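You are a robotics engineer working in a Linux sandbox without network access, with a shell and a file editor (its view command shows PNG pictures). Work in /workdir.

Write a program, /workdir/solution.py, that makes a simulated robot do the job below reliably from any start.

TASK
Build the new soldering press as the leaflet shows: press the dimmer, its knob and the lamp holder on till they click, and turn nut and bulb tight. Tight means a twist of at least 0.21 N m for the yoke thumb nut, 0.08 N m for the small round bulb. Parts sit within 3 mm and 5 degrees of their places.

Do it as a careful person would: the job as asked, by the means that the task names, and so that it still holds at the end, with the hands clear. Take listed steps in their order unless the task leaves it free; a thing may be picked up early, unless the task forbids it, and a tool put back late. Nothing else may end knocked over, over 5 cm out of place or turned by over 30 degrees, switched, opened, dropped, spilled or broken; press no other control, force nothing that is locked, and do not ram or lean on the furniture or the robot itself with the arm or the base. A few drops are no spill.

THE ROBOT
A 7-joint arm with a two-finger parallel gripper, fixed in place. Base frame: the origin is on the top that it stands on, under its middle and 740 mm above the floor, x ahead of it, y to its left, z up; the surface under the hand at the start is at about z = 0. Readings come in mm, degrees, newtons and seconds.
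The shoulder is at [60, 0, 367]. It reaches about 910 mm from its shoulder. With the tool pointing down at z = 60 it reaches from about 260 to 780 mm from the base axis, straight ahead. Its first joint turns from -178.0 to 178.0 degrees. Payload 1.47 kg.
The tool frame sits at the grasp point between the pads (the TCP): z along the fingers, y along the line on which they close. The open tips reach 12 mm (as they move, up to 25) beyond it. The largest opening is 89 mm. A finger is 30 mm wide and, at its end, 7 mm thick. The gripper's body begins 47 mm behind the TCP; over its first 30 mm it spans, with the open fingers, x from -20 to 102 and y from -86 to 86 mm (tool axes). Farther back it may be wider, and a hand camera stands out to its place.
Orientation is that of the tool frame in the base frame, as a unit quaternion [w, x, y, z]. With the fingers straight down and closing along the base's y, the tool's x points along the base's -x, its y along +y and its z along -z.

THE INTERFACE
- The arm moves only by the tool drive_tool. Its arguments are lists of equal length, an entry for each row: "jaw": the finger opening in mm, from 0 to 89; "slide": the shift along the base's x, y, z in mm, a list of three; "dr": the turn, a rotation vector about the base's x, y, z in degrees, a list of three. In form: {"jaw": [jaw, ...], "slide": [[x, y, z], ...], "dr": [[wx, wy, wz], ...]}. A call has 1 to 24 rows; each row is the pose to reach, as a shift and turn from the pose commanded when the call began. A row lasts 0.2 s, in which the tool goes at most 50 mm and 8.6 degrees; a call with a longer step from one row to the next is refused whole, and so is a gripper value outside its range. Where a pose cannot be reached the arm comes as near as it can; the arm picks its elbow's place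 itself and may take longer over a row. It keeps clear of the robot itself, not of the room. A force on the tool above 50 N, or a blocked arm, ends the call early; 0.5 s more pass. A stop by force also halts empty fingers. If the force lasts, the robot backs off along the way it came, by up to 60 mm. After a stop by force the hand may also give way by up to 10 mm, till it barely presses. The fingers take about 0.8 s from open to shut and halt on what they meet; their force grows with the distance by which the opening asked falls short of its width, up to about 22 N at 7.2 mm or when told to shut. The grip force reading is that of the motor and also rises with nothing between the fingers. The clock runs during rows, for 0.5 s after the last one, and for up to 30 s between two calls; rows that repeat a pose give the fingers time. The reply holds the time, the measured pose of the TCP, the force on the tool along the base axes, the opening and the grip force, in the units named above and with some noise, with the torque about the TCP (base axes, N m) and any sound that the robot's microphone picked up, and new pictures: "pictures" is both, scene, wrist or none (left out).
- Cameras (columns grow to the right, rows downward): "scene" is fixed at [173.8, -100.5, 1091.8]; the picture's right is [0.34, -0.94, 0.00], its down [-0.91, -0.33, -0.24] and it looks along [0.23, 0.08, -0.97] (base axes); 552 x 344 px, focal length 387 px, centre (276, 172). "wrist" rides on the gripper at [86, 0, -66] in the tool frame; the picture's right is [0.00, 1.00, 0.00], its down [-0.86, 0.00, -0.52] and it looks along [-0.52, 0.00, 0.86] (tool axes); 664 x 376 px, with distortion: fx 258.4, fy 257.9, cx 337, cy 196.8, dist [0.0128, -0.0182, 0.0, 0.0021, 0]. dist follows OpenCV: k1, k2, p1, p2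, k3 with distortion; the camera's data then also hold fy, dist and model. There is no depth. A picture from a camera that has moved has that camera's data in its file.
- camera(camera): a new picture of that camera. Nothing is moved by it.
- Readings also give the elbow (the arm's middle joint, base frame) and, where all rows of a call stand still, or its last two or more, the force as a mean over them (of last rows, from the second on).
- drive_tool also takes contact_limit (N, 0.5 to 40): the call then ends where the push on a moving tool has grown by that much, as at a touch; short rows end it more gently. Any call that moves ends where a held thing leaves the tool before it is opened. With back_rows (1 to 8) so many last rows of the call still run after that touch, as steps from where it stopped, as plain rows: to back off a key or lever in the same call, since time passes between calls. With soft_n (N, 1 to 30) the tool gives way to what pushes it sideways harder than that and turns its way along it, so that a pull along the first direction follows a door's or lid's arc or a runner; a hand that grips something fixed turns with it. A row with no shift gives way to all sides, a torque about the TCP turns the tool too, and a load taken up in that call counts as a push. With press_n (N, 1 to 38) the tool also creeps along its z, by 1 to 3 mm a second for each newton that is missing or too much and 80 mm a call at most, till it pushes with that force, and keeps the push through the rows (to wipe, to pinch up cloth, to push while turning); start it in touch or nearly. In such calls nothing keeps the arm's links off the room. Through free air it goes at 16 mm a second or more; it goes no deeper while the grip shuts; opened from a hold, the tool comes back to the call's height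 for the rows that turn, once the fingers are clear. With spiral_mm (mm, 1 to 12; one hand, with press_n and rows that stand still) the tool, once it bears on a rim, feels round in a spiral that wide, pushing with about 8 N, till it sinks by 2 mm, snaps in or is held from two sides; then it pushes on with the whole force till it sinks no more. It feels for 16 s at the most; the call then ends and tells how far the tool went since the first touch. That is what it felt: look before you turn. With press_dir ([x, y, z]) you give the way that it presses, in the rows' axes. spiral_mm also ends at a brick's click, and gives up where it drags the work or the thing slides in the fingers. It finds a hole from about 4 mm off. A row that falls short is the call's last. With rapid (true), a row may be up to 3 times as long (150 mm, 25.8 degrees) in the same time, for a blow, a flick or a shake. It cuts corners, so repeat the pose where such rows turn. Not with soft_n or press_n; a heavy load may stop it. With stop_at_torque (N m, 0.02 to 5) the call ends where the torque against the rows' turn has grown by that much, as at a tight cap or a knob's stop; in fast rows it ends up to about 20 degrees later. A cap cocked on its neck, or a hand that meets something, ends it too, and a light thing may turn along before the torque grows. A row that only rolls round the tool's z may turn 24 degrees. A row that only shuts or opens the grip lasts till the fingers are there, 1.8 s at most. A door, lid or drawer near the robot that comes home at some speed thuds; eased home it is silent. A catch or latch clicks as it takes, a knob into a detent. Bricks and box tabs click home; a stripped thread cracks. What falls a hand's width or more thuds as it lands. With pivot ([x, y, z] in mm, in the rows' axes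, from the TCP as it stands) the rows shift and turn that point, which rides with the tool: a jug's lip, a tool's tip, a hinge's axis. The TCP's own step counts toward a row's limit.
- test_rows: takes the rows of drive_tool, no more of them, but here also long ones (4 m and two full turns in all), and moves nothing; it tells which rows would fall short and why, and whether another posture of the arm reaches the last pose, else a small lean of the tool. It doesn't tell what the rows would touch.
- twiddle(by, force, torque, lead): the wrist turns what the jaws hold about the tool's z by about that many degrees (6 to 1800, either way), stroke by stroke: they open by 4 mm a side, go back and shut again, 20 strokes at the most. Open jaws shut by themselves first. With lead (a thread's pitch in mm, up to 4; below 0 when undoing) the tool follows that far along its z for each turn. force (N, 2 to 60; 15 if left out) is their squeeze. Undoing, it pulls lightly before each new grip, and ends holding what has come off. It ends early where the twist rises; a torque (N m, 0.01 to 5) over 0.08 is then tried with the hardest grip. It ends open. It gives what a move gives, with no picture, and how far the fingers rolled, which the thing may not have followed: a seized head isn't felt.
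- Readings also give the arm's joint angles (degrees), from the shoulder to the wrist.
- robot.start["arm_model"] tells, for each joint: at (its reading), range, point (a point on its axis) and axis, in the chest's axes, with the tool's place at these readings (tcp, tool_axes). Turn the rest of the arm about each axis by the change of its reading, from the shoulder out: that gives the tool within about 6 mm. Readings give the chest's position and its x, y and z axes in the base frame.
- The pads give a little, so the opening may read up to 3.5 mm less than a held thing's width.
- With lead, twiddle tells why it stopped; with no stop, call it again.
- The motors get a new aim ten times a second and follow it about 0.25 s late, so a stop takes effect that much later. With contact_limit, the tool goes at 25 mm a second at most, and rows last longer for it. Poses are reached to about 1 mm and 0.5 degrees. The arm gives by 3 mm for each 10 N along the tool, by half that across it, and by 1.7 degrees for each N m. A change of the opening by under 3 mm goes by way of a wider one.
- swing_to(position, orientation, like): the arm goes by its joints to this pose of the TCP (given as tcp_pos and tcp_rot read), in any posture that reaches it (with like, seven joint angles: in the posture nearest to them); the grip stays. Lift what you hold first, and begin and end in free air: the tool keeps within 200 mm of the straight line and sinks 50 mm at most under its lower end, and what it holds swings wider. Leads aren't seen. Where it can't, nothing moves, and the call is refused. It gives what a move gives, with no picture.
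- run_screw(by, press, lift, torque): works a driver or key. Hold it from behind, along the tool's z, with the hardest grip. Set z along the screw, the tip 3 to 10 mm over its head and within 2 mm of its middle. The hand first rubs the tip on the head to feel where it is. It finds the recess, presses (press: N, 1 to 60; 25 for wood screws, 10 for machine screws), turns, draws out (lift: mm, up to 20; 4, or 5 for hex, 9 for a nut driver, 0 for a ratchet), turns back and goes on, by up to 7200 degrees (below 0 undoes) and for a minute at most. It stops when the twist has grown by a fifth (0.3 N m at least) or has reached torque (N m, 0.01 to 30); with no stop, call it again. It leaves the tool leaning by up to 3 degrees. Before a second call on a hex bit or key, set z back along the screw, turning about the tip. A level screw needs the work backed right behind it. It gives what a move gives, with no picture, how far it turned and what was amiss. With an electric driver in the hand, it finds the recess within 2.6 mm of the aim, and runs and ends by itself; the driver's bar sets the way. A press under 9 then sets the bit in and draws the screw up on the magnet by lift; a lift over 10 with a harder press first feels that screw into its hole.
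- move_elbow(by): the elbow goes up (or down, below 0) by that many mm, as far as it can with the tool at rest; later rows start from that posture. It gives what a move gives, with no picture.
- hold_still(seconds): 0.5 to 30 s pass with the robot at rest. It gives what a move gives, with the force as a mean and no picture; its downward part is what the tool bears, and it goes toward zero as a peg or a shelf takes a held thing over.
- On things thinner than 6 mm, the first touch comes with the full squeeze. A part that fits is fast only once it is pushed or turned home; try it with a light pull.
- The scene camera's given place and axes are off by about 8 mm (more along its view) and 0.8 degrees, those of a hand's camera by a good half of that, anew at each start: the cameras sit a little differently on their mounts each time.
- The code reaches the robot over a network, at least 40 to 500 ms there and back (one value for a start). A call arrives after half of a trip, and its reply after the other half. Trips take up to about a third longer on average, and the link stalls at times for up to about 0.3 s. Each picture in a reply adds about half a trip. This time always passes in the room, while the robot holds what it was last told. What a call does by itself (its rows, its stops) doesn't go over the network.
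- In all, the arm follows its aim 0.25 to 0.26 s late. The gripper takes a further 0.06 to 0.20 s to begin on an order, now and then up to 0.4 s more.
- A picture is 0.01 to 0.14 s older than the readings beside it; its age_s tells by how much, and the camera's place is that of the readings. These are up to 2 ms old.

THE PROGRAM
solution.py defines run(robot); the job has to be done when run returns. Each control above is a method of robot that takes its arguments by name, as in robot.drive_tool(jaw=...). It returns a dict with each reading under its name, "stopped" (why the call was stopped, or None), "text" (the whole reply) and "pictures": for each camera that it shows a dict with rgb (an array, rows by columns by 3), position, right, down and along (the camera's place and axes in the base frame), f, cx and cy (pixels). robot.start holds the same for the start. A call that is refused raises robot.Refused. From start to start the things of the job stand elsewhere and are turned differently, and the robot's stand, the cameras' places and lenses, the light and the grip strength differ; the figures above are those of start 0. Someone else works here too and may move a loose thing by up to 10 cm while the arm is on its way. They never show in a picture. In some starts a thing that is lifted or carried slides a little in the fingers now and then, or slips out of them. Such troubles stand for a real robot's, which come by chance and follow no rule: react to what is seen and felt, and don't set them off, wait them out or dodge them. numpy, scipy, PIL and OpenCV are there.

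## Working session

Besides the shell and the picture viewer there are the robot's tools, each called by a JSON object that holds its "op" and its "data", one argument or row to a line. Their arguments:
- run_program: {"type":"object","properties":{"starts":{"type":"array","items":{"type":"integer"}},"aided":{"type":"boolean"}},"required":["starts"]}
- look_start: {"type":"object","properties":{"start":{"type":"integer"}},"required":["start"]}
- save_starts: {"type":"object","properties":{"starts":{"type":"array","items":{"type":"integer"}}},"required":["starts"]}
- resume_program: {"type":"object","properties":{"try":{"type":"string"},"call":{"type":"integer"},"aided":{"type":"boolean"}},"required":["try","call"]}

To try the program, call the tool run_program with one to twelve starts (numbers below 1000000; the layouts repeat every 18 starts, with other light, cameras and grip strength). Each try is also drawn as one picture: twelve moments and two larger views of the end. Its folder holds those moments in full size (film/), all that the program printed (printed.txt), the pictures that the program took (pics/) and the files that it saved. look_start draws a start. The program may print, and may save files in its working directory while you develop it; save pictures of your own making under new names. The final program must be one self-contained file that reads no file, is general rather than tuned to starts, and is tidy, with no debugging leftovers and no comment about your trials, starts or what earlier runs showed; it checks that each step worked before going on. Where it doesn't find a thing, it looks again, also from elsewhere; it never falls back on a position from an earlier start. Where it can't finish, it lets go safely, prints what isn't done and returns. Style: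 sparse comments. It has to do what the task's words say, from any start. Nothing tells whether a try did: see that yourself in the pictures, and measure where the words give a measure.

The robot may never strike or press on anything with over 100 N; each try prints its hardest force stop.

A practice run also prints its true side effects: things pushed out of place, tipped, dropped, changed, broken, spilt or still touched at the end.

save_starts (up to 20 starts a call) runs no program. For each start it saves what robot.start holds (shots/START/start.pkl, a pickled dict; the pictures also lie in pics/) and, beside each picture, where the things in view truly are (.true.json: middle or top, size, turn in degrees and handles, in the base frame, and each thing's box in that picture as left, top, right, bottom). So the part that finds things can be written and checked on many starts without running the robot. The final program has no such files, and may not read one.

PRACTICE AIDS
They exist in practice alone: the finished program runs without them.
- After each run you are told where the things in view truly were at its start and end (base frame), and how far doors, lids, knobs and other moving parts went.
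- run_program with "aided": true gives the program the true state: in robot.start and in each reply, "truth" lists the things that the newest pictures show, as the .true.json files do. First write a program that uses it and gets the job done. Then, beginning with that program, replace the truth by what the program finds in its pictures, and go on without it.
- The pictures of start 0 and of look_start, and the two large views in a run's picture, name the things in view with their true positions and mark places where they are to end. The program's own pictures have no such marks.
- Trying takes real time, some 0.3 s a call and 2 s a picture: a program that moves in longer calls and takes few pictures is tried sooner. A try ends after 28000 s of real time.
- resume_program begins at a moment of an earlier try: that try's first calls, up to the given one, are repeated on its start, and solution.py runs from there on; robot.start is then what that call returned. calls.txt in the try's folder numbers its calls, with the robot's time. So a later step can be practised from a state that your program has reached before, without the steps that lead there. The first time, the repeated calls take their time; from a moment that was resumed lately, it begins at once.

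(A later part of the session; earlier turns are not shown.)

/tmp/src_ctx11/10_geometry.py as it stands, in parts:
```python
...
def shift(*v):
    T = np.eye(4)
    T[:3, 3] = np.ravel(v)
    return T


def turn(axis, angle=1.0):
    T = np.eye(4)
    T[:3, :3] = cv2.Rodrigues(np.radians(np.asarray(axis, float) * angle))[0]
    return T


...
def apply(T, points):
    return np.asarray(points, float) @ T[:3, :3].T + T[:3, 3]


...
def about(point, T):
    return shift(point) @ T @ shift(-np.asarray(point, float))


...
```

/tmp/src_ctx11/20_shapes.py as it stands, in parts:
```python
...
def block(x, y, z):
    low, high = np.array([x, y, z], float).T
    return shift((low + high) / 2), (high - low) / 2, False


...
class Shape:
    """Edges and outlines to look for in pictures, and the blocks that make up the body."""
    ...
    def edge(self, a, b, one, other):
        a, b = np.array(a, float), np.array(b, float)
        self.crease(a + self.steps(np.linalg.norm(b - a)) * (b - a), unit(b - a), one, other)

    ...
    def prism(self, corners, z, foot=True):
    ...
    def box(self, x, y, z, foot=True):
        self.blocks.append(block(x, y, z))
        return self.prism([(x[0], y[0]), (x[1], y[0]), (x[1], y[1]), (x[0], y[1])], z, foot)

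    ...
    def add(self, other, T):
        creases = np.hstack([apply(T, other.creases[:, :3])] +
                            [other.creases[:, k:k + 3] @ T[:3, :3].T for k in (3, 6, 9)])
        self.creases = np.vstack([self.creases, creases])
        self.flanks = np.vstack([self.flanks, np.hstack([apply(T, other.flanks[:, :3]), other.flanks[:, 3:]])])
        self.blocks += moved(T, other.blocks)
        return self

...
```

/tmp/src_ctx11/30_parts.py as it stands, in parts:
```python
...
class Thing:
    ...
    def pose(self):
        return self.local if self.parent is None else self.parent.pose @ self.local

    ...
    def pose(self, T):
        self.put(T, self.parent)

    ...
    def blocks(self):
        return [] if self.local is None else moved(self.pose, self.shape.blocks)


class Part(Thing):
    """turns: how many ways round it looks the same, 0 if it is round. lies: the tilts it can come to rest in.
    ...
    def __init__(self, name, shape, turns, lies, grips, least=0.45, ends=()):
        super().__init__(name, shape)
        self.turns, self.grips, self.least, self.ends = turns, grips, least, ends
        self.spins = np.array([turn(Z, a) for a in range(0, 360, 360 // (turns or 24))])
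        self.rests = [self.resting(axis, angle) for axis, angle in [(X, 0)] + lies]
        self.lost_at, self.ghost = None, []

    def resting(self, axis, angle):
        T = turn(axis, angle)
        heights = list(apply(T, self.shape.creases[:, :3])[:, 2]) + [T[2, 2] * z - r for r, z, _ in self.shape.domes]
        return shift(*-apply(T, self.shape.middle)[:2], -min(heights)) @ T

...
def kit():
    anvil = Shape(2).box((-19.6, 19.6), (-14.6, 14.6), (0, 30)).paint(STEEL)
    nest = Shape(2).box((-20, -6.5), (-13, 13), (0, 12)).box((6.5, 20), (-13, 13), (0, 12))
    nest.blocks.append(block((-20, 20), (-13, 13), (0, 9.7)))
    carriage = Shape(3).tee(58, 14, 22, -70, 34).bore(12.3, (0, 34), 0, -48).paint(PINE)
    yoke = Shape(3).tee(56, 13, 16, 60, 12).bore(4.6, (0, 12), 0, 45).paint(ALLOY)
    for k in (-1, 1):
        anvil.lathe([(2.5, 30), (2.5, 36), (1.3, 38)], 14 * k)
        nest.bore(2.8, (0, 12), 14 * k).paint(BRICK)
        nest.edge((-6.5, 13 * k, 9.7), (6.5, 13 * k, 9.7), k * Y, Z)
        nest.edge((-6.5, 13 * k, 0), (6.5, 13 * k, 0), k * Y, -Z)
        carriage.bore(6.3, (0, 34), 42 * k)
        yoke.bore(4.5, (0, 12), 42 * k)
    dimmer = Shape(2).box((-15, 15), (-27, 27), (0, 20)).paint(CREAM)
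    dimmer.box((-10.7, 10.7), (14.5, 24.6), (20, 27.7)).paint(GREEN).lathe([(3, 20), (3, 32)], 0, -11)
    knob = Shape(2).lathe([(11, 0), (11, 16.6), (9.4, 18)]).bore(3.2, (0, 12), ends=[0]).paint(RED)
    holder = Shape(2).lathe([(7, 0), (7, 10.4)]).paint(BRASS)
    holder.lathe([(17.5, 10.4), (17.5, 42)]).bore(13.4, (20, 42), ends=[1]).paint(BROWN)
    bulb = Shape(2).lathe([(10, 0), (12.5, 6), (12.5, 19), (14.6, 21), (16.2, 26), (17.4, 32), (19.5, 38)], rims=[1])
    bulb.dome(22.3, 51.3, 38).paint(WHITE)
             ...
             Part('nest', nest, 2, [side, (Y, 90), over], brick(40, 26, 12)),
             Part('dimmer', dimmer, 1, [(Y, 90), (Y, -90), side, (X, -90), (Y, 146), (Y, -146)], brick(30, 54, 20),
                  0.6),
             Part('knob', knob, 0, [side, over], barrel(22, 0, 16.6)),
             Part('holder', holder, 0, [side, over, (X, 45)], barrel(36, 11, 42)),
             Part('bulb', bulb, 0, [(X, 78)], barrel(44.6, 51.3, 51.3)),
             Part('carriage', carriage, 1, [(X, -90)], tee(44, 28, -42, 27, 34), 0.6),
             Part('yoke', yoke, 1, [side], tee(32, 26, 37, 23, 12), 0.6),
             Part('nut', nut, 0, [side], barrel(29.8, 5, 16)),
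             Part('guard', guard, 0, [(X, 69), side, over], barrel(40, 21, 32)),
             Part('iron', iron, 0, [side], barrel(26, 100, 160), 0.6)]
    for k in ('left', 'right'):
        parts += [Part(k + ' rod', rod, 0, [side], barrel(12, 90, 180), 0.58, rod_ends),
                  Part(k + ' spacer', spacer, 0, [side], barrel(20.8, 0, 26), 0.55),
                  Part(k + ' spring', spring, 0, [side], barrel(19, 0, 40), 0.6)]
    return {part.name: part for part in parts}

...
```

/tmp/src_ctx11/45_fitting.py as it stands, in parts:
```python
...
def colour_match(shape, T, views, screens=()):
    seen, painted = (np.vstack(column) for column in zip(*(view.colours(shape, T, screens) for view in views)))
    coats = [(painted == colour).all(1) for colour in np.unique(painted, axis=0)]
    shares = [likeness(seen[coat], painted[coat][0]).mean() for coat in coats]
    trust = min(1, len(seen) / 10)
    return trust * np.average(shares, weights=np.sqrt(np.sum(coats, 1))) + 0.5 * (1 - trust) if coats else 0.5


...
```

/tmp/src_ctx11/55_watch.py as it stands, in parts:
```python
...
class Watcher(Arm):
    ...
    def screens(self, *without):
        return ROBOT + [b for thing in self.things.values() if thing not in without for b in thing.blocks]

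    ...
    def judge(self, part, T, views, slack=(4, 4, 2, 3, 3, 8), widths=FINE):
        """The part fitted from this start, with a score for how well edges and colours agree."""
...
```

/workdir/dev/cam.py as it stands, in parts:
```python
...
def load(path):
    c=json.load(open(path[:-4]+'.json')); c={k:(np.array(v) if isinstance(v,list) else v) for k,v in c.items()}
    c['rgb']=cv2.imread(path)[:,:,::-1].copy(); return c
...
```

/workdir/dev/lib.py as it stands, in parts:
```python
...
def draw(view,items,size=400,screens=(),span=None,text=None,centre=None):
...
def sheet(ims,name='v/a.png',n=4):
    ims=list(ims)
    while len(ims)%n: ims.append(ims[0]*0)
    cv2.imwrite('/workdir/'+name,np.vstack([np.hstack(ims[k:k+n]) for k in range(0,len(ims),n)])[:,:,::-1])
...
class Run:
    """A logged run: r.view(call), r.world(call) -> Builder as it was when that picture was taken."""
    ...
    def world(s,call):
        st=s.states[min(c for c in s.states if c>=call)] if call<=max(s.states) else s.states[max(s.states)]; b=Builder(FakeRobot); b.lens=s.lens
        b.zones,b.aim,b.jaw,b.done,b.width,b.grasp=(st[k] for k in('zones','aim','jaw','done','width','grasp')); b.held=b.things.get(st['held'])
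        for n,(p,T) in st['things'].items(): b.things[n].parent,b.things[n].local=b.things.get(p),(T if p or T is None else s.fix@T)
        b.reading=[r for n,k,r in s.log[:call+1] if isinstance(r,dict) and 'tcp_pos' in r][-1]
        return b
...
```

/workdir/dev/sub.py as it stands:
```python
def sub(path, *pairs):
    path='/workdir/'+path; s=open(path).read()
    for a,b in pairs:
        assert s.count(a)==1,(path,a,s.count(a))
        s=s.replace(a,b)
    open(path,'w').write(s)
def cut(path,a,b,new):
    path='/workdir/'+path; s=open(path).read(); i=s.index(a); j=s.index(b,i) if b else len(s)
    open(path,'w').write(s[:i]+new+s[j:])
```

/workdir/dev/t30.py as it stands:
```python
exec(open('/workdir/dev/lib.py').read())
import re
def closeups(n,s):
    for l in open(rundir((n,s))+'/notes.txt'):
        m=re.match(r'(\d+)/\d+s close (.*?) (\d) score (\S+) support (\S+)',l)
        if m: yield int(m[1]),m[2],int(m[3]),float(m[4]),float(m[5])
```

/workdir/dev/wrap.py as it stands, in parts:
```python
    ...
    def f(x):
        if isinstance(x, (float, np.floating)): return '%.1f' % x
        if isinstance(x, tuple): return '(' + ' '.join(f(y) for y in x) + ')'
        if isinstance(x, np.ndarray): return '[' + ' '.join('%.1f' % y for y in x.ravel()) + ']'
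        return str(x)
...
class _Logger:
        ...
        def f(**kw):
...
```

```bash
cd /workdir; cat > /tmp/e1.py <<'E'
exec(open('/workdir/dev/sub.py').read())
sub('src/30_parts.py',
("""        self.rests = [self.resting(axis, angle) for axis, angle in [(X, 0)] + lies]
""","""        self.rests = [self.resting(axis, angle) for axis, angle in [(X, 0)] + lies]
        core = max(shape.blocks, key=lambda b: b[1].prod())[0][:3, 3]
        flips = [(X, 180)] + [(Y, 180), (Z, 180), (X, 90), (X, -90)] * bool(turns)
        self.flips = [about(core, turn(axis, angle)) for axis, angle in flips]
"""),
("""    nest = Shape(2).box((-20, -6.5), (-13, 13), (0, 12)).box((6.5, 20), (-13, 13), (0, 12))
    nest.blocks.append(block((-20, 20), (-13, 13), (0, 9.7)))
""","""    grooved = [(-20, 0), (20, 0), (20, 12), (6.5, 12), (6.5, 9.7), (-6.5, 9.7), (-6.5, 12), (-20, 12)]
    nest = Shape(2).add(Shape(2).prism(grooved, (-13, 13)), turn(X, 90))
    nest.blocks += [block(x, (-13, 13), (0, z)) for x, z in (((-20, -6.5), 12), ((6.5, 20), 12), ((-20, 20), 9.7))]
"""),
("""        nest.edge((-6.5, 13 * k, 9.7), (6.5, 13 * k, 9.7), k * Y, Z)
        nest.edge((-6.5, 13 * k, 0), (6.5, 13 * k, 0), k * Y, -Z)
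""",""),
("Part('nut', nut, 0, [side], barrel","Part('nut', nut, 0, [side, over], barrel"))
sub('src/30_parts.py',
("core = max(shape.blocks, key=lambda b: b[1].prod())[0][:3, 3]","core = max(shape.blocks, key=lambda b: b[1].prod())[0][:3, 3]"))
E
python /tmp/e1.py
cat > dev/t31.py <<'E'
exec(open('/workdir/dev/t30.py').read())
runs=[(int(a.split(':')[0]),int(a.split(':')[1])) for a in sys.argv[1:]]
for n,s in runs:
    r=Run(n,s)
    for call,name,k,score,sup in closeups(n,s):
        if not k: continue
        V=[r.views[c] for c in sorted(c for c in r.views if c<=call)[-k:]]
        b=r.world(call); p=b.parts[name]
        if p.local is None: continue
        starts=[shift(6*d)@p.pose for d in (0*X,X,-X,Y,-Y)]
        best=max((b.judge(p,T,V) for T in starts),key=lambda f:f.score)
        col=colour_match(p.shape,best.pose,V,b.screens(p))
        tw=[b.judge(p,best.pose@F,V) for F in p.flips]
        print(n,s,call,name,'was %.2f/%.2f now %.2f sup %.2f col %.2f up %.2f |'%(score,sup,best.score,best.support,col,best.pose[2,2]),' '.join('%+.2f(%.1f)'%(t.support-best.support,t.pose[2,2]) for t in tw),flush=True)
E
(python dev/t31.py 33:34 33:30 > /tmp/a.txt &  python dev/t31.py 33:35 33:32 >/tmp/b.txt; wait); cat /tmp/a.txt /tmp/b.txt | cut -d' ' -f2-
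```

```text
34 41 anvil was 0.10/0.10 now 0.10 sup 0.10 col 0.00 up 1.00 | +0.03(-1.0) +0.03(-1.0) -0.00(1.0) +0.03(-0.0) +0.03(0.1)
34 56 anvil was 0.99/0.62 now 0.99 sup 0.62 col 0.74 up 1.00 | +0.02(-1.0) +0.02(-1.0) +0.00(1.0) -0.06(0.0) -0.14(-0.0)
34 95 anvil was 0.92/0.55 now 0.92 sup 0.55 col 0.75 up -0.01 | +0.08(0.0) +0.08(0.0) +0.00(-0.0) +0.22(-1.0) +0.14(1.0)
34 152 nest was 1.00/0.64 now 0.98 sup 0.61 col 0.73 up 1.00 | +0.06(-1.0) +0.06(-1.0) -0.00(1.0) -0.40(0.0) -0.28(-0.0)
34 198 nest was 0.94/0.62 now 0.92 sup 0.60 col 0.64 up 1.00 | +0.07(-1.0) +0.07(-1.0) -0.00(1.0) -0.32(-0.1) -0.42(-0.2)
34 233 dimmer was 0.92/0.59 now 0.92 sup 0.60 col 0.65 up 1.00 | -0.00(-1.0) -0.03(-1.0) -0.22(1.0) -0.48(0.0) -0.48(-0.1)
34 277 dimmer was 0.90/0.62 now 0.90 sup 0.62 col 0.56 up 1.00 | +0.02(-1.0) +0.02(-1.0) -0.22(1.0) -0.50(0.1) -0.50(-0.0)
34 312 knob was 0.72/0.58 now 0.72 sup 0.58 col 0.27 up 1.00 | -0.13(-1.0)
34 356 knob was 0.68/0.49 now 0.68 sup 0.49 col 0.37 up -0.05 | +0.05(0.1)
34 378 knob was 0.13/0.13 now 0.13 sup 0.13 col 0.00 up -0.02 | +0.03(-0.0)
34 393 knob was 0.73/0.53 now 0.74 sup 0.53 col 0.41 up -0.06 | +0.02(0.1)
34 411 knob was 0.11/0.11 now 0.10 sup 0.10 col 0.00 up -0.06 | +0.02(0.0)
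34 427 knob was 0.78/0.55 now 0.78 sup 0.55 col 0.46 up -0.06 | +0.04(0.1)
34 448 knob was 0.12/0.12 now 0.14 sup 0.14 col 0.00 up -0.07 | +0.01(0.1)
34 463 knob was 0.74/0.51 now 0.74 sup 0.51 col 0.46 up -0.08 | +0.04(0.1)
34 484 knob was 0.14/0.14 now 0.14 sup 0.14 col 0.00 up -0.08 | -0.00(0.1)
34 499 knob was 0.75/0.54 now 0.75 sup 0.53 col 0.44 up -0.08 | +0.05(0.1)
34 540 knob was 0.74/0.52 now 0.74 sup 0.52 col 0.43 up -0.08 | +0.05(0.1)
34 561 knob was 0.14/0.14 now 0.14 sup 0.14 col 0.00 up -0.09 | -0.00(0.1)
34 576 knob was 0.81/0.58 now 0.81 sup 0.58 col 0.46 up 0.06 | -0.07(-0.1)
34 599 knob was 0.19/0.19 now 0.21 sup 0.21 col 0.00 up 0.12 | -0.06(-0.1)
34 614 knob was 0.80/0.58 now 0.79 sup 0.57 col 0.44 up 0.05 | -0.05(-0.0)
34 633 knob was 0.12/0.12 now 0.13 sup 0.13 col 0.00 up 0.03 | +0.01(-0.1)
34 649 knob was 0.77/0.52 now 0.77 sup 0.52 col 0.50 up -0.05 | +0.01(0.1)
34 670 knob was 0.12/0.12 now 0.11 sup 0.11 col 0.00 up -0.05 | +0.02(0.1)
34 685 knob was 0.84/0.58 now 0.83 sup 0.57 col 0.52 up 0.03 | -0.01(-0.1)
34 723 knob was 0.84/0.57 now 0.84 sup 0.57 col 0.54 up 0.01 | -0.13(0.0)
34 745 knob was 0.18/0.18 now 0.18 sup 0.18 col 0.00 up -0.05 | +0.01(0.1)
34 763 knob was 0.71/0.50 now 0.72 sup 0.51 col 0.41 up -0.09 | +0.05(0.1)
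34 784 knob was 0.14/0.14 now 0.14 sup 0.14 col 0.00 up -0.08 | -0.00(0.1)
34 799 knob was 0.85/0.61 now 0.85 sup 0.61 col 0.48 up 0.06 | -0.08(-0.1)
34 820 knob was 0.24/0.24 now 0.24 sup 0.24 col 0.00 up 0.14 | -0.10(-0.1)
34 835 knob was 0.81/0.58 now 0.81 sup 0.58 col 0.47 up 0.05 | -0.04(-0.1)
34 859 knob was 0.17/0.17 now 0.17 sup 0.17 col 0.00 up 0.10 | -0.03(-0.1)
34 874 knob was 0.75/0.51 now 0.75 sup 0.51 col 0.48 up -0.08 | +0.05(0.1)
34 909 knob was 0.73/0.52 now 0.73 sup 0.52 col 0.42 up -0.09 | +0.05(0.1)
30 41 anvil was 1.02/0.69 now 1.03 sup 0.69 col 0.67 up 1.00 | +0.03(-1.0) +0.03(-1.0) -0.01(1.0) -0.17(0.0) -0.05(-0.0)
30 81 nest was 1.02/0.67 now 1.01 sup 0.66 col 0.70 up 1.00 | +0.06(-1.0) +0.06(-1.0) +0.00(1.0) -0.47(0.0) -0.44(-0.1)
30 125 dimmer was 1.02/0.61 now 1.02 sup 0.61 col 0.81 up 1.00 | -0.03(-1.0) -0.04(-1.0) -0.23(1.0) -0.47(0.2) -0.46(0.0)
30 161 knob was 0.36/0.31 now 0.36 sup 0.31 col 0.10 up 1.00 | -0.10(-1.0)
30 177 knob was 0.84/0.62 now 0.84 sup 0.62 col 0.44 up 1.00 | -0.09(-1.0)
30 223 holder was 0.96/0.75 now 0.96 sup 0.75 col 0.43 up 1.00 | -0.27(-1.0)
30 256 bulb was 1.02/0.77 now 1.02 sup 0.77 col 0.50 up 0.21 | -0.43(-0.2)
30 431 left rod was 0.89/0.64 now 0.89 sup 0.64 col 0.50 up 1.00 | +0.04(-1.0)
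30 462 right rod was 0.87/0.62 now 0.87 sup 0.62 col 0.50 up 1.00 | +0.03(-1.0)
30 494 left spacer was 0.74/0.60 now 0.76 sup 0.61 col 0.28 up 1.00 | +0.00(-1.0)
30 537 left spacer was 0.99/0.82 now 0.98 sup 0.81 col 0.34 up 1.00 | +0.00(-1.0)
30 572 right spacer was 0.86/0.71 now 0.85 sup 0.70 col 0.30 up 1.00 | +0.01(-1.0)
30 605 left spring was 1.32/0.81 now 1.32 sup 0.81 col 0.36 up 1.00 | -0.00(-1.0)
30 648 right spring was 1.20/0.77 now 1.20 sup 0.77 col 0.26 up 1.00 | -0.00(-1.0)
30 687 carriage was 1.16/0.84 now 1.16 sup 0.84 col 0.65 up 1.00 | -0.40(-1.0) -0.00(-1.0) -0.40(1.0) -0.51(-0.0) -0.66(0.1)
30 729 yoke was 1.20/0.77 now 1.20 sup 0.77 col 0.85 up 1.00 | -0.23(-1.0) +0.00(-1.0) -0.23(1.0) -0.57(0.1) -0.47(0.0)
30 767 nut was 0.97/0.71 now 0.97 sup 0.71 col 0.53 up 1.00 | -0.30(-1.0)
30 812 nut was 0.77/0.64 now 0.77 sup 0.64 col 0.56 up 1.00 | -0.01(-1.0)
30 876 nut was 0.57/0.21 now 0.57 sup 0.21 col 0.71 up -0.23 | +0.03(0.3)
30 911 nut was 0.47/0.12 now 0.46 sup 0.12 col 0.68 up 0.01 | -0.03(-0.0)
30 929 nut was 0.78/0.52 now 0.78 sup 0.52 col 0.51 up 1.00 | -0.09(-1.0)
30 994 nut was 0.83/0.56 now 0.84 sup 0.57 col 0.55 up 1.00 | -0.12(-1.0)
30 1052 nut was 0.57/0.22 now 0.57 sup 0.22 col 0.69 up -0.21 | +0.03(0.2)
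35 41 anvil was 1.08/0.69 now 1.08 sup 0.69 col 0.78 up 1.00 | +0.03(-1.0) +0.03(-1.0) +0.00(1.0) -0.17(0.0) -0.18(-0.0)
35 82 anvil was 0.98/0.52 now 0.98 sup 0.52 col 0.91 up -0.00 | +0.01(0.0) +0.01(0.0) -0.00(-0.0) +0.20(-1.0) +0.17(1.0)
35 174 nest was 0.90/0.59 now 0.90 sup 0.59 col 0.61 up 1.00 | +0.05(-1.0) +0.05(-1.0) -0.00(1.0) -0.43(-0.1) -0.24(-0.1)
35 210 dimmer was 0.91/0.62 now 0.91 sup 0.62 col 0.59 up 1.00 | -0.02(-1.0) +0.01(-1.0) -0.21(1.0) -0.35(-0.1) -0.27(0.1)
35 254 dimmer was 0.95/0.62 now 0.95 sup 0.62 col 0.66 up 1.00 | -0.02(-1.0) +0.02(-1.0) -0.22(1.0) -0.38(-0.1) -0.29(0.1)
35 287 knob was 0.76/0.57 now 0.76 sup 0.57 col 0.38 up 1.00 | -0.09(-1.0)
35 335 holder was 0.01/0.01 now 0.01 sup 0.01 col 0.00 up 1.00 | +0.00(-1.0)
35 354 holder was 0.85/0.68 now 0.85 sup 0.68 col 0.35 up 1.00 | -0.20(-1.0)
35 388 bulb was 1.07/0.67 now 1.07 sup 0.67 col 0.80 up 1.00 | -0.36(-1.0)
35 534 left rod was 0.78/0.53 now 0.78 sup 0.53 col 0.50 up 1.00 | +0.02(-1.0)
35 574 left rod was 0.93/0.68 now 0.93 sup 0.68 col 0.50 up 1.00 | -0.00(-1.0)
35 610 right rod was 0.84/0.59 now 0.84 sup 0.59 col 0.50 up 1.00 | +0.04(-1.0)
35 639 left spacer was 0.91/0.74 now 0.90 sup 0.73 col 0.34 up 1.00 | +0.00(-1.0)
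32 43 anvil was 1.12/0.72 now 1.12 sup 0.72 col 0.79 up 1.00 | +0.03(-1.0) +0.03(-1.0) -0.00(1.0) -0.22(0.0) -0.12(-0.0)
32 85 anvil was 1.07/0.68 now 1.07 sup 0.68 col 0.77 up 1.00 | +0.02(-1.0) +0.02(-1.0) -0.01(1.0) -0.10(-0.0) -0.20(0.0)
32 146 anvil was 1.10/0.72 now 1.09 sup 0.72 col 0.75 up 1.00 | +0.04(-1.0) +0.04(-1.0) -0.00(1.0) -0.14(-0.0) -0.22(0.0)
32 180 nest was 0.98/0.68 now 1.00 sup 0.70 col 0.61 up 1.00 | +0.01(-1.0) +0.01(-1.0) -0.00(1.0) -0.52(0.2) -0.50(-0.1)
32 210 dimmer was 1.02/0.63 now 1.02 sup 0.63 col 0.78 up 1.00 | -0.05(-1.0) -0.02(-1.0) -0.22(1.0) -0.39(-0.0) -0.30(0.1)
32 243 knob was 0.83/0.62 now 0.83 sup 0.62 col 0.43 up 1.00 | -0.08(-1.0)
32 281 holder was 1.01/0.66 now 1.01 sup 0.66 col 0.69 up 0.00 | -0.14(0.0)
32 309 holder was 1.01/0.73 now 1.01 sup 0.73 col 0.57 up -0.01 | -0.12(0.0)
32 347 holder was 0.99/0.70 now 0.99 sup 0.69 col 0.60 up -0.01 | -0.14(0.0)
32 381 bulb was 1.13/0.79 now 1.13 sup 0.79 col 0.69 up 1.00 | -0.41(-1.0)
32 546 left rod was 0.93/0.68 now 0.93 sup 0.68 col 0.50 up 1.00 | +0.02(-1.0)
32 580 right rod was 0.91/0.66 now 0.91 sup 0.66 col 0.50 up 1.00 | +0.04(-1.0)
32 619 right rod was 0.97/0.72 now 0.97 sup 0.72 col 0.50 up 1.00 | +0.02(-1.0)
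32 668 left spacer was 1.01/0.84 now 1.01 sup 0.84 col 0.33 up 1.00 | +0.00(-1.0)
32 709 right spacer was 1.08/0.90 now 1.08 sup 0.90 col 0.35 up 1.00 | -0.00(-1.0)
32 747 left spring was 1.32/0.83 now 1.32 sup 0.83 col 0.33 up 1.00 | -0.00(-1.0)
32 785 right spring was 1.27/0.82 now 1.26 sup 0.82 col 0.26 up 1.00 | -0.00(-1.0)
32 826 carriage was 1.22/0.87 now 1.22 sup 0.87 col 0.70 up 1.00 | -0.32(-1.0) -0.00(-1.0) -0.32(1.0) -0.55(0.1) -0.67(0.1)
32 869 carriage was 1.21/0.87 now 1.21 sup 0.87 col 0.68 up 1.00 | -0.32(-1.0) -0.00(-1.0) -0.32(1.0) -0.57(0.1) -0.68(0.1)
32 907 yoke was 0.92/0.64 now 0.92 sup 0.64 col 0.56 up 1.00 | -0.20(-1.0) -0.00(-1.0) -0.20(1.0) -0.46(-0.1) -0.38(-0.4)
32 950 nut was 0.95/0.74 now 0.95 sup 0.73 col 0.43 up 1.00 | -0.31(-1.0)
32 1000 guard was 0.84/0.70 now 0.84 sup 0.71 col 0.27 up 1.00 | -0.37(-1.0)
32 1037 iron was 0.98/0.73 now 0.98 sup 0.73 col 0.50 up 1.00 | -0.39(-1.0)
32 1081 iron was 0.98/0.73 now 0.99 sup 0.74 col 0.50 up 1.00 | -0.40(-1.0)
```

```bash
cd /workdir; cat > dev/t32.py <<'E'
exec(open('/workdir/dev/t30.py').read())
ims=[]
for n,s,call,name in [(33,34,152,'nest'),(33,30,81,'nest'),(33,32,180,'nest'),(33,34,356,'knob'),(33,30,812,'nut'),(33,34,95,'anvil')]:
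    r=Run(n,s); V=[r.views[c] for c in sorted(c for c in r.views if c<=call)[-2:]]
    b=r.world(call); p=b.parts[name]; f=b.judge(p,p.pose,V)
    for v in V:
        ims.append(draw(v,[(Shape(),f.pose)],260,span=100,centre=p.middle,text=name)); ims.append(draw(v,[(p.shape,f.pose)],260,span=100,centre=p.middle))
sheet(ims,n=4)
E
python dev/t32.py
```

```text
(no output)
```

View /workdir/v/a.png

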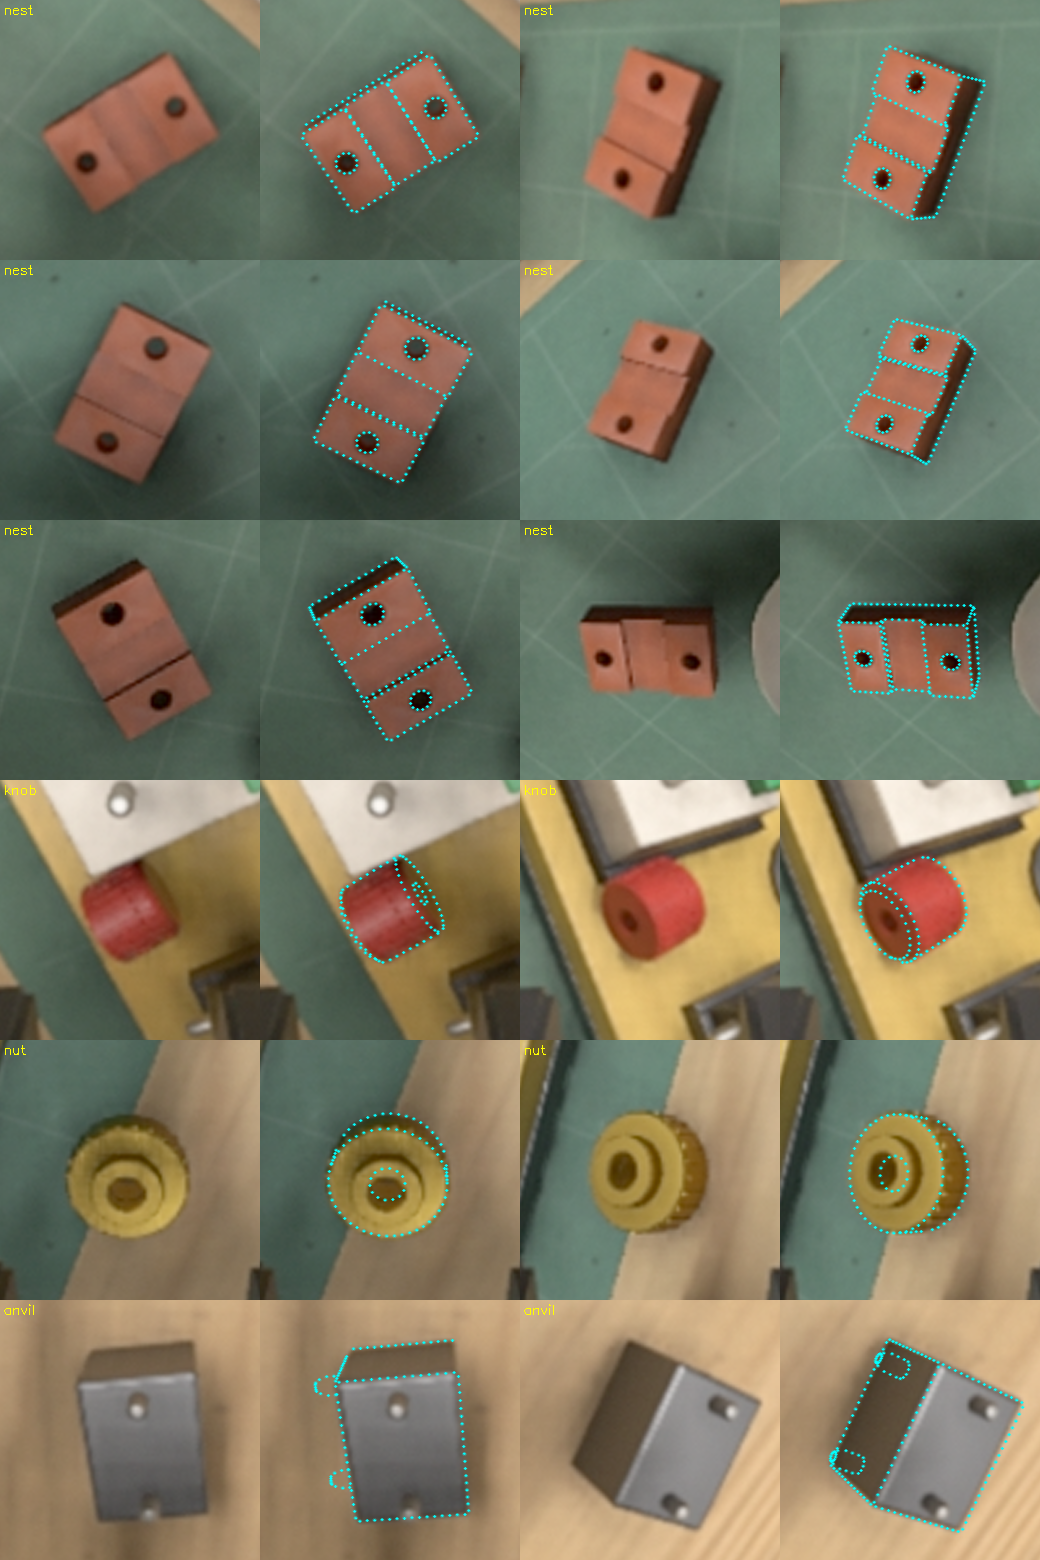

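```bash
cd /workdir; cat > dev/t31.py <<'E'
exec(open('/workdir/dev/t30.py').read())
runs=[(int(a.split(':')[0]),int(a.split(':')[1])) for a in sys.argv[2:]]
out=[]
for n,s in runs:
    r=Run(n,s)
    for call,name,k,score,sup in closeups(n,s):
        if not k or sup<0.3: continue
        V=[r.views[c] for c in sorted(c for c in r.views if c<=call)[-k:]]
        b=r.world(call); p=b.parts[name]
        if p.local is None: continue
        starts=[shift(6*d)@p.pose for d in (0*X,X,-X,Y,-Y)]
        best=max((b.judge(p,T,V) for T in starts),key=lambda f:f.score)
        tw=[best]+[b.judge(p,best.pose@F,V) for F in p.flips]
        out.append((n,s,call,name,[(t.support,t.count,colour_match(p.shape,t.pose,V,b.screens(p)),t.pose[2,2],apply(t.pose,p.shape.creases[:,:3])[:,2].min()) for t in tw]))
pickle.dump(out,open(sys.argv[1],'wb'))
E
(python dev/t31.py /tmp/a.pkl 33:34 33:30 33:29 30:18 30:20 30:21 32:77 32:19 32:22 &  python dev/t31.py /tmp/b.pkl 33:35 33:32 33:33 30:25 30:28 30:31 32:24 32:26 32:27; wait)
cat > dev/t33.py <<'E'
import pickle,numpy as np,collections
R=pickle.load(open('/tmp/a.pkl','rb'))+pickle.load(open('/tmp/b.pkl','rb'))
for base in (0.2,0.3):
  print('base',base); D=collections.defaultdict(list)
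  for n,s,call,name,tw in R:
    ev=[(t[0]-base)*t[1] for t in tw]; up=tw[0][3]>0.9; name=name.split()[-1]
    skip={'anvil':[3],'nest':[3],'carriage':[2],'yoke':[2]}.get(name,[])
    d=max(e for i,e in enumerate(ev) if i and i not in skip)-ev[0]
    D[name,up].append((round(d),s,call))
  for k in sorted(D): v=sorted(D[k])[::-1]; print(k,len(v),'median',v[len(v)//2][0],v[:5])
E
python dev/t33.py
```

```text
base 0.2
('anvil', np.False_) 4 median 10 [(65, 35, 82), (51, 34, 95), (10, 29, 84), (8, 29, 127)]
('anvil', np.True_) 22 median -39 [(-15, 25, 42), (-18, 31, 41), (-29, 33, 42), (-32, 30, 41), (-32, 20, 38)]
('bulb', np.False_) 3 median -72 [(-67, 31, 280), (-72, 24, 264), (-77, 30, 256)]
('bulb', np.True_) 16 median -48 [(-40, 28, 278), (-40, 20, 242), (-42, 21, 271), (-42, 18, 278), (-43, 25, 265)]
('carriage', np.True_) 15 median -166 [(-147, 25, 753), (-156, 27, 667), (-160, 24, 647), (-160, 21, 635), (-160, 19, 619)]
('dimmer', np.True_) 21 median -60 [(-23, 28, 121), (-47, 25, 120), (-50, 21, 109), (-51, 20, 112), (-53, 35, 254)]
('guard', np.False_) 1 median -49 [(-49, 28, 705)]
('guard', np.True_) 14 median -83 [(-64, 18, 938), (-68, 27, 809), (-70, 22, 685), (-71, 28, 733), (-74, 20, 682)]
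('holder', np.False_) 16 median -24 [(-10, 24, 200), (-11, 33, 313), (-13, 33, 348), (-14, 32, 347), (-19, 20, 208)]
('holder', np.True_) 10 median -62 [(-55, 35, 354), (-58, 18, 230), (-59, 25, 193), (-59, 19, 175), (-61, 22, 180)]
('iron', np.True_) 14 median -86 [(-71, 22, 717), (-72, 28, 767), (-76, 25, 915), (-79, 26, 873), (-81, 27, 852)]
('knob', np.False_) 16 median 0 [(6, 34, 685), (4, 34, 909), (4, 34, 356), (2, 34, 874), (2, 34, 763)]
('knob', np.True_) 20 median -29 [(-11, 18, 181), (-17, 30, 161), (-17, 26, 153), (-18, 20, 143), (-20, 24, 160)]
('nest', np.True_) 20 median -26 [(-13, 31, 124), (-14, 26, 88), (-19, 35, 174), (-19, 34, 198), (-19, 30, 81)]
('nut', np.True_) 19 median -32 [(34, 30, 812), (2, 30, 994), (2, 30, 929), (-24, 31, 758), (-27, 28, 655)]
('rod', np.False_) 18 median 2 [(27, 33, 792), (16, 33, 868), (15, 33, 774), (9, 33, 850), (7, 33, 817)]
('rod', np.True_) 35 median -12 [(-1, 35, 574), (-4, 77, 437), (-5, 35, 610), (-5, 21, 443), (-8, 25, 554)]
('spacer', np.True_) 30 median 0 [(2, 26, 487), (1, 77, 470), (1, 31, 545), (1, 31, 496), (1, 27, 549)]
('spring', np.True_) 29 median 0 [(1, 20, 487), (0, 77, 597), (0, 32, 785), (0, 32, 747), (0, 31, 649)]
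('yoke', np.True_) 17 median -117 [(-54, 27, 912), (-63, 27, 949), (-100, 32, 907), (-103, 22, 606), (-110, 26, 763)]
base 0.3
('anvil', np.False_) 4 median 17 [(62, 35, 82), (49, 34, 95), (17, 29, 84), (12, 29, 127)]
('anvil', np.True_) 22 median -29 [(-7, 25, 42), (-12, 31, 41), (-20, 33, 42), (-24, 30, 41), (-24, 20, 38)]
('bulb', np.False_) 3 median -68 [(-67, 31, 280), (-68, 24, 264), (-76, 30, 256)]
('bulb', np.True_) 16 median -53 [(-43, 28, 278), (-44, 20, 242), (-45, 18, 278), (-46, 21, 271), (-47, 25, 265)]
('carriage', np.True_) 15 median -168 [(-141, 25, 753), (-149, 27, 667), (-156, 19, 619), (-157, 28, 596), (-158, 20, 559)]
('dimmer', np.True_) 21 median -46 [(-9, 28, 121), (-31, 25, 120), (-38, 21, 109), (-38, 20, 112), (-40, 35, 254)]
('guard', np.False_) 1 median -54 [(-54, 28, 705)]
('guard', np.True_) 14 median -92 [(-75, 18, 938), (-81, 27, 809), (-81, 22, 685), (-83, 28, 733), (-87, 20, 682)]
('holder', np.False_) 16 median -26 [(-9, 24, 200), (-14, 33, 348), (-18, 33, 313), (-18, 20, 208), (-20, 32, 347)]
('holder', np.True_) 10 median -61 [(-55, 35, 354), (-58, 19, 175), (-58, 18, 230), (-59, 25, 193), (-60, 22, 180)]
('iron', np.True_) 14 median -93 [(-77, 22, 717), (-80, 28, 767), (-85, 25, 915), (-87, 26, 873), (-89, 27, 852)]
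('knob', np.False_) 16 median 2 [(5, 34, 909), (5, 34, 356), (4, 34, 874), (4, 34, 763), (4, 34, 685)]
('knob', np.True_) 20 median -25 [(-7, 18, 181), (-13, 30, 161), (-14, 26, 153), (-15, 20, 143), (-17, 19, 139)]
('nest', np.True_) 20 median -17 [(-3, 26, 88), (-4, 31, 124), (-10, 34, 198), (-11, 35, 174), (-11, 18, 85)]
('nut', np.True_) 19 median -40 [(26, 30, 812), (-5, 30, 929), (-6, 30, 994), (-32, 31, 758), (-35, 28, 655)]
('rod', np.False_) 18 median 3 [(29, 33, 792), (18, 33, 868), (17, 33, 774), (9, 33, 817), (9, 33, 740)]
('rod', np.True_) 35 median -9 [(-1, 77, 437), (-1, 35, 610), (-1, 35, 574), (-2, 21, 443), (-4, 25, 554)]
('spacer', np.True_) 30 median 0 [(1, 77, 470), (1, 31, 545), (1, 31, 496), (1, 27, 549), (1, 27, 509)]
('spring', np.True_) 29 median 0 [(1, 20, 487), (0, 77, 597), (0, 32, 785), (0, 32, 747), (0, 31, 649)]
('yoke', np.True_) 17 median -113 [(-51, 27, 912), (-60, 27, 949), (-95, 32, 907), (-102, 26, 763), (-102, 22, 606)]
```

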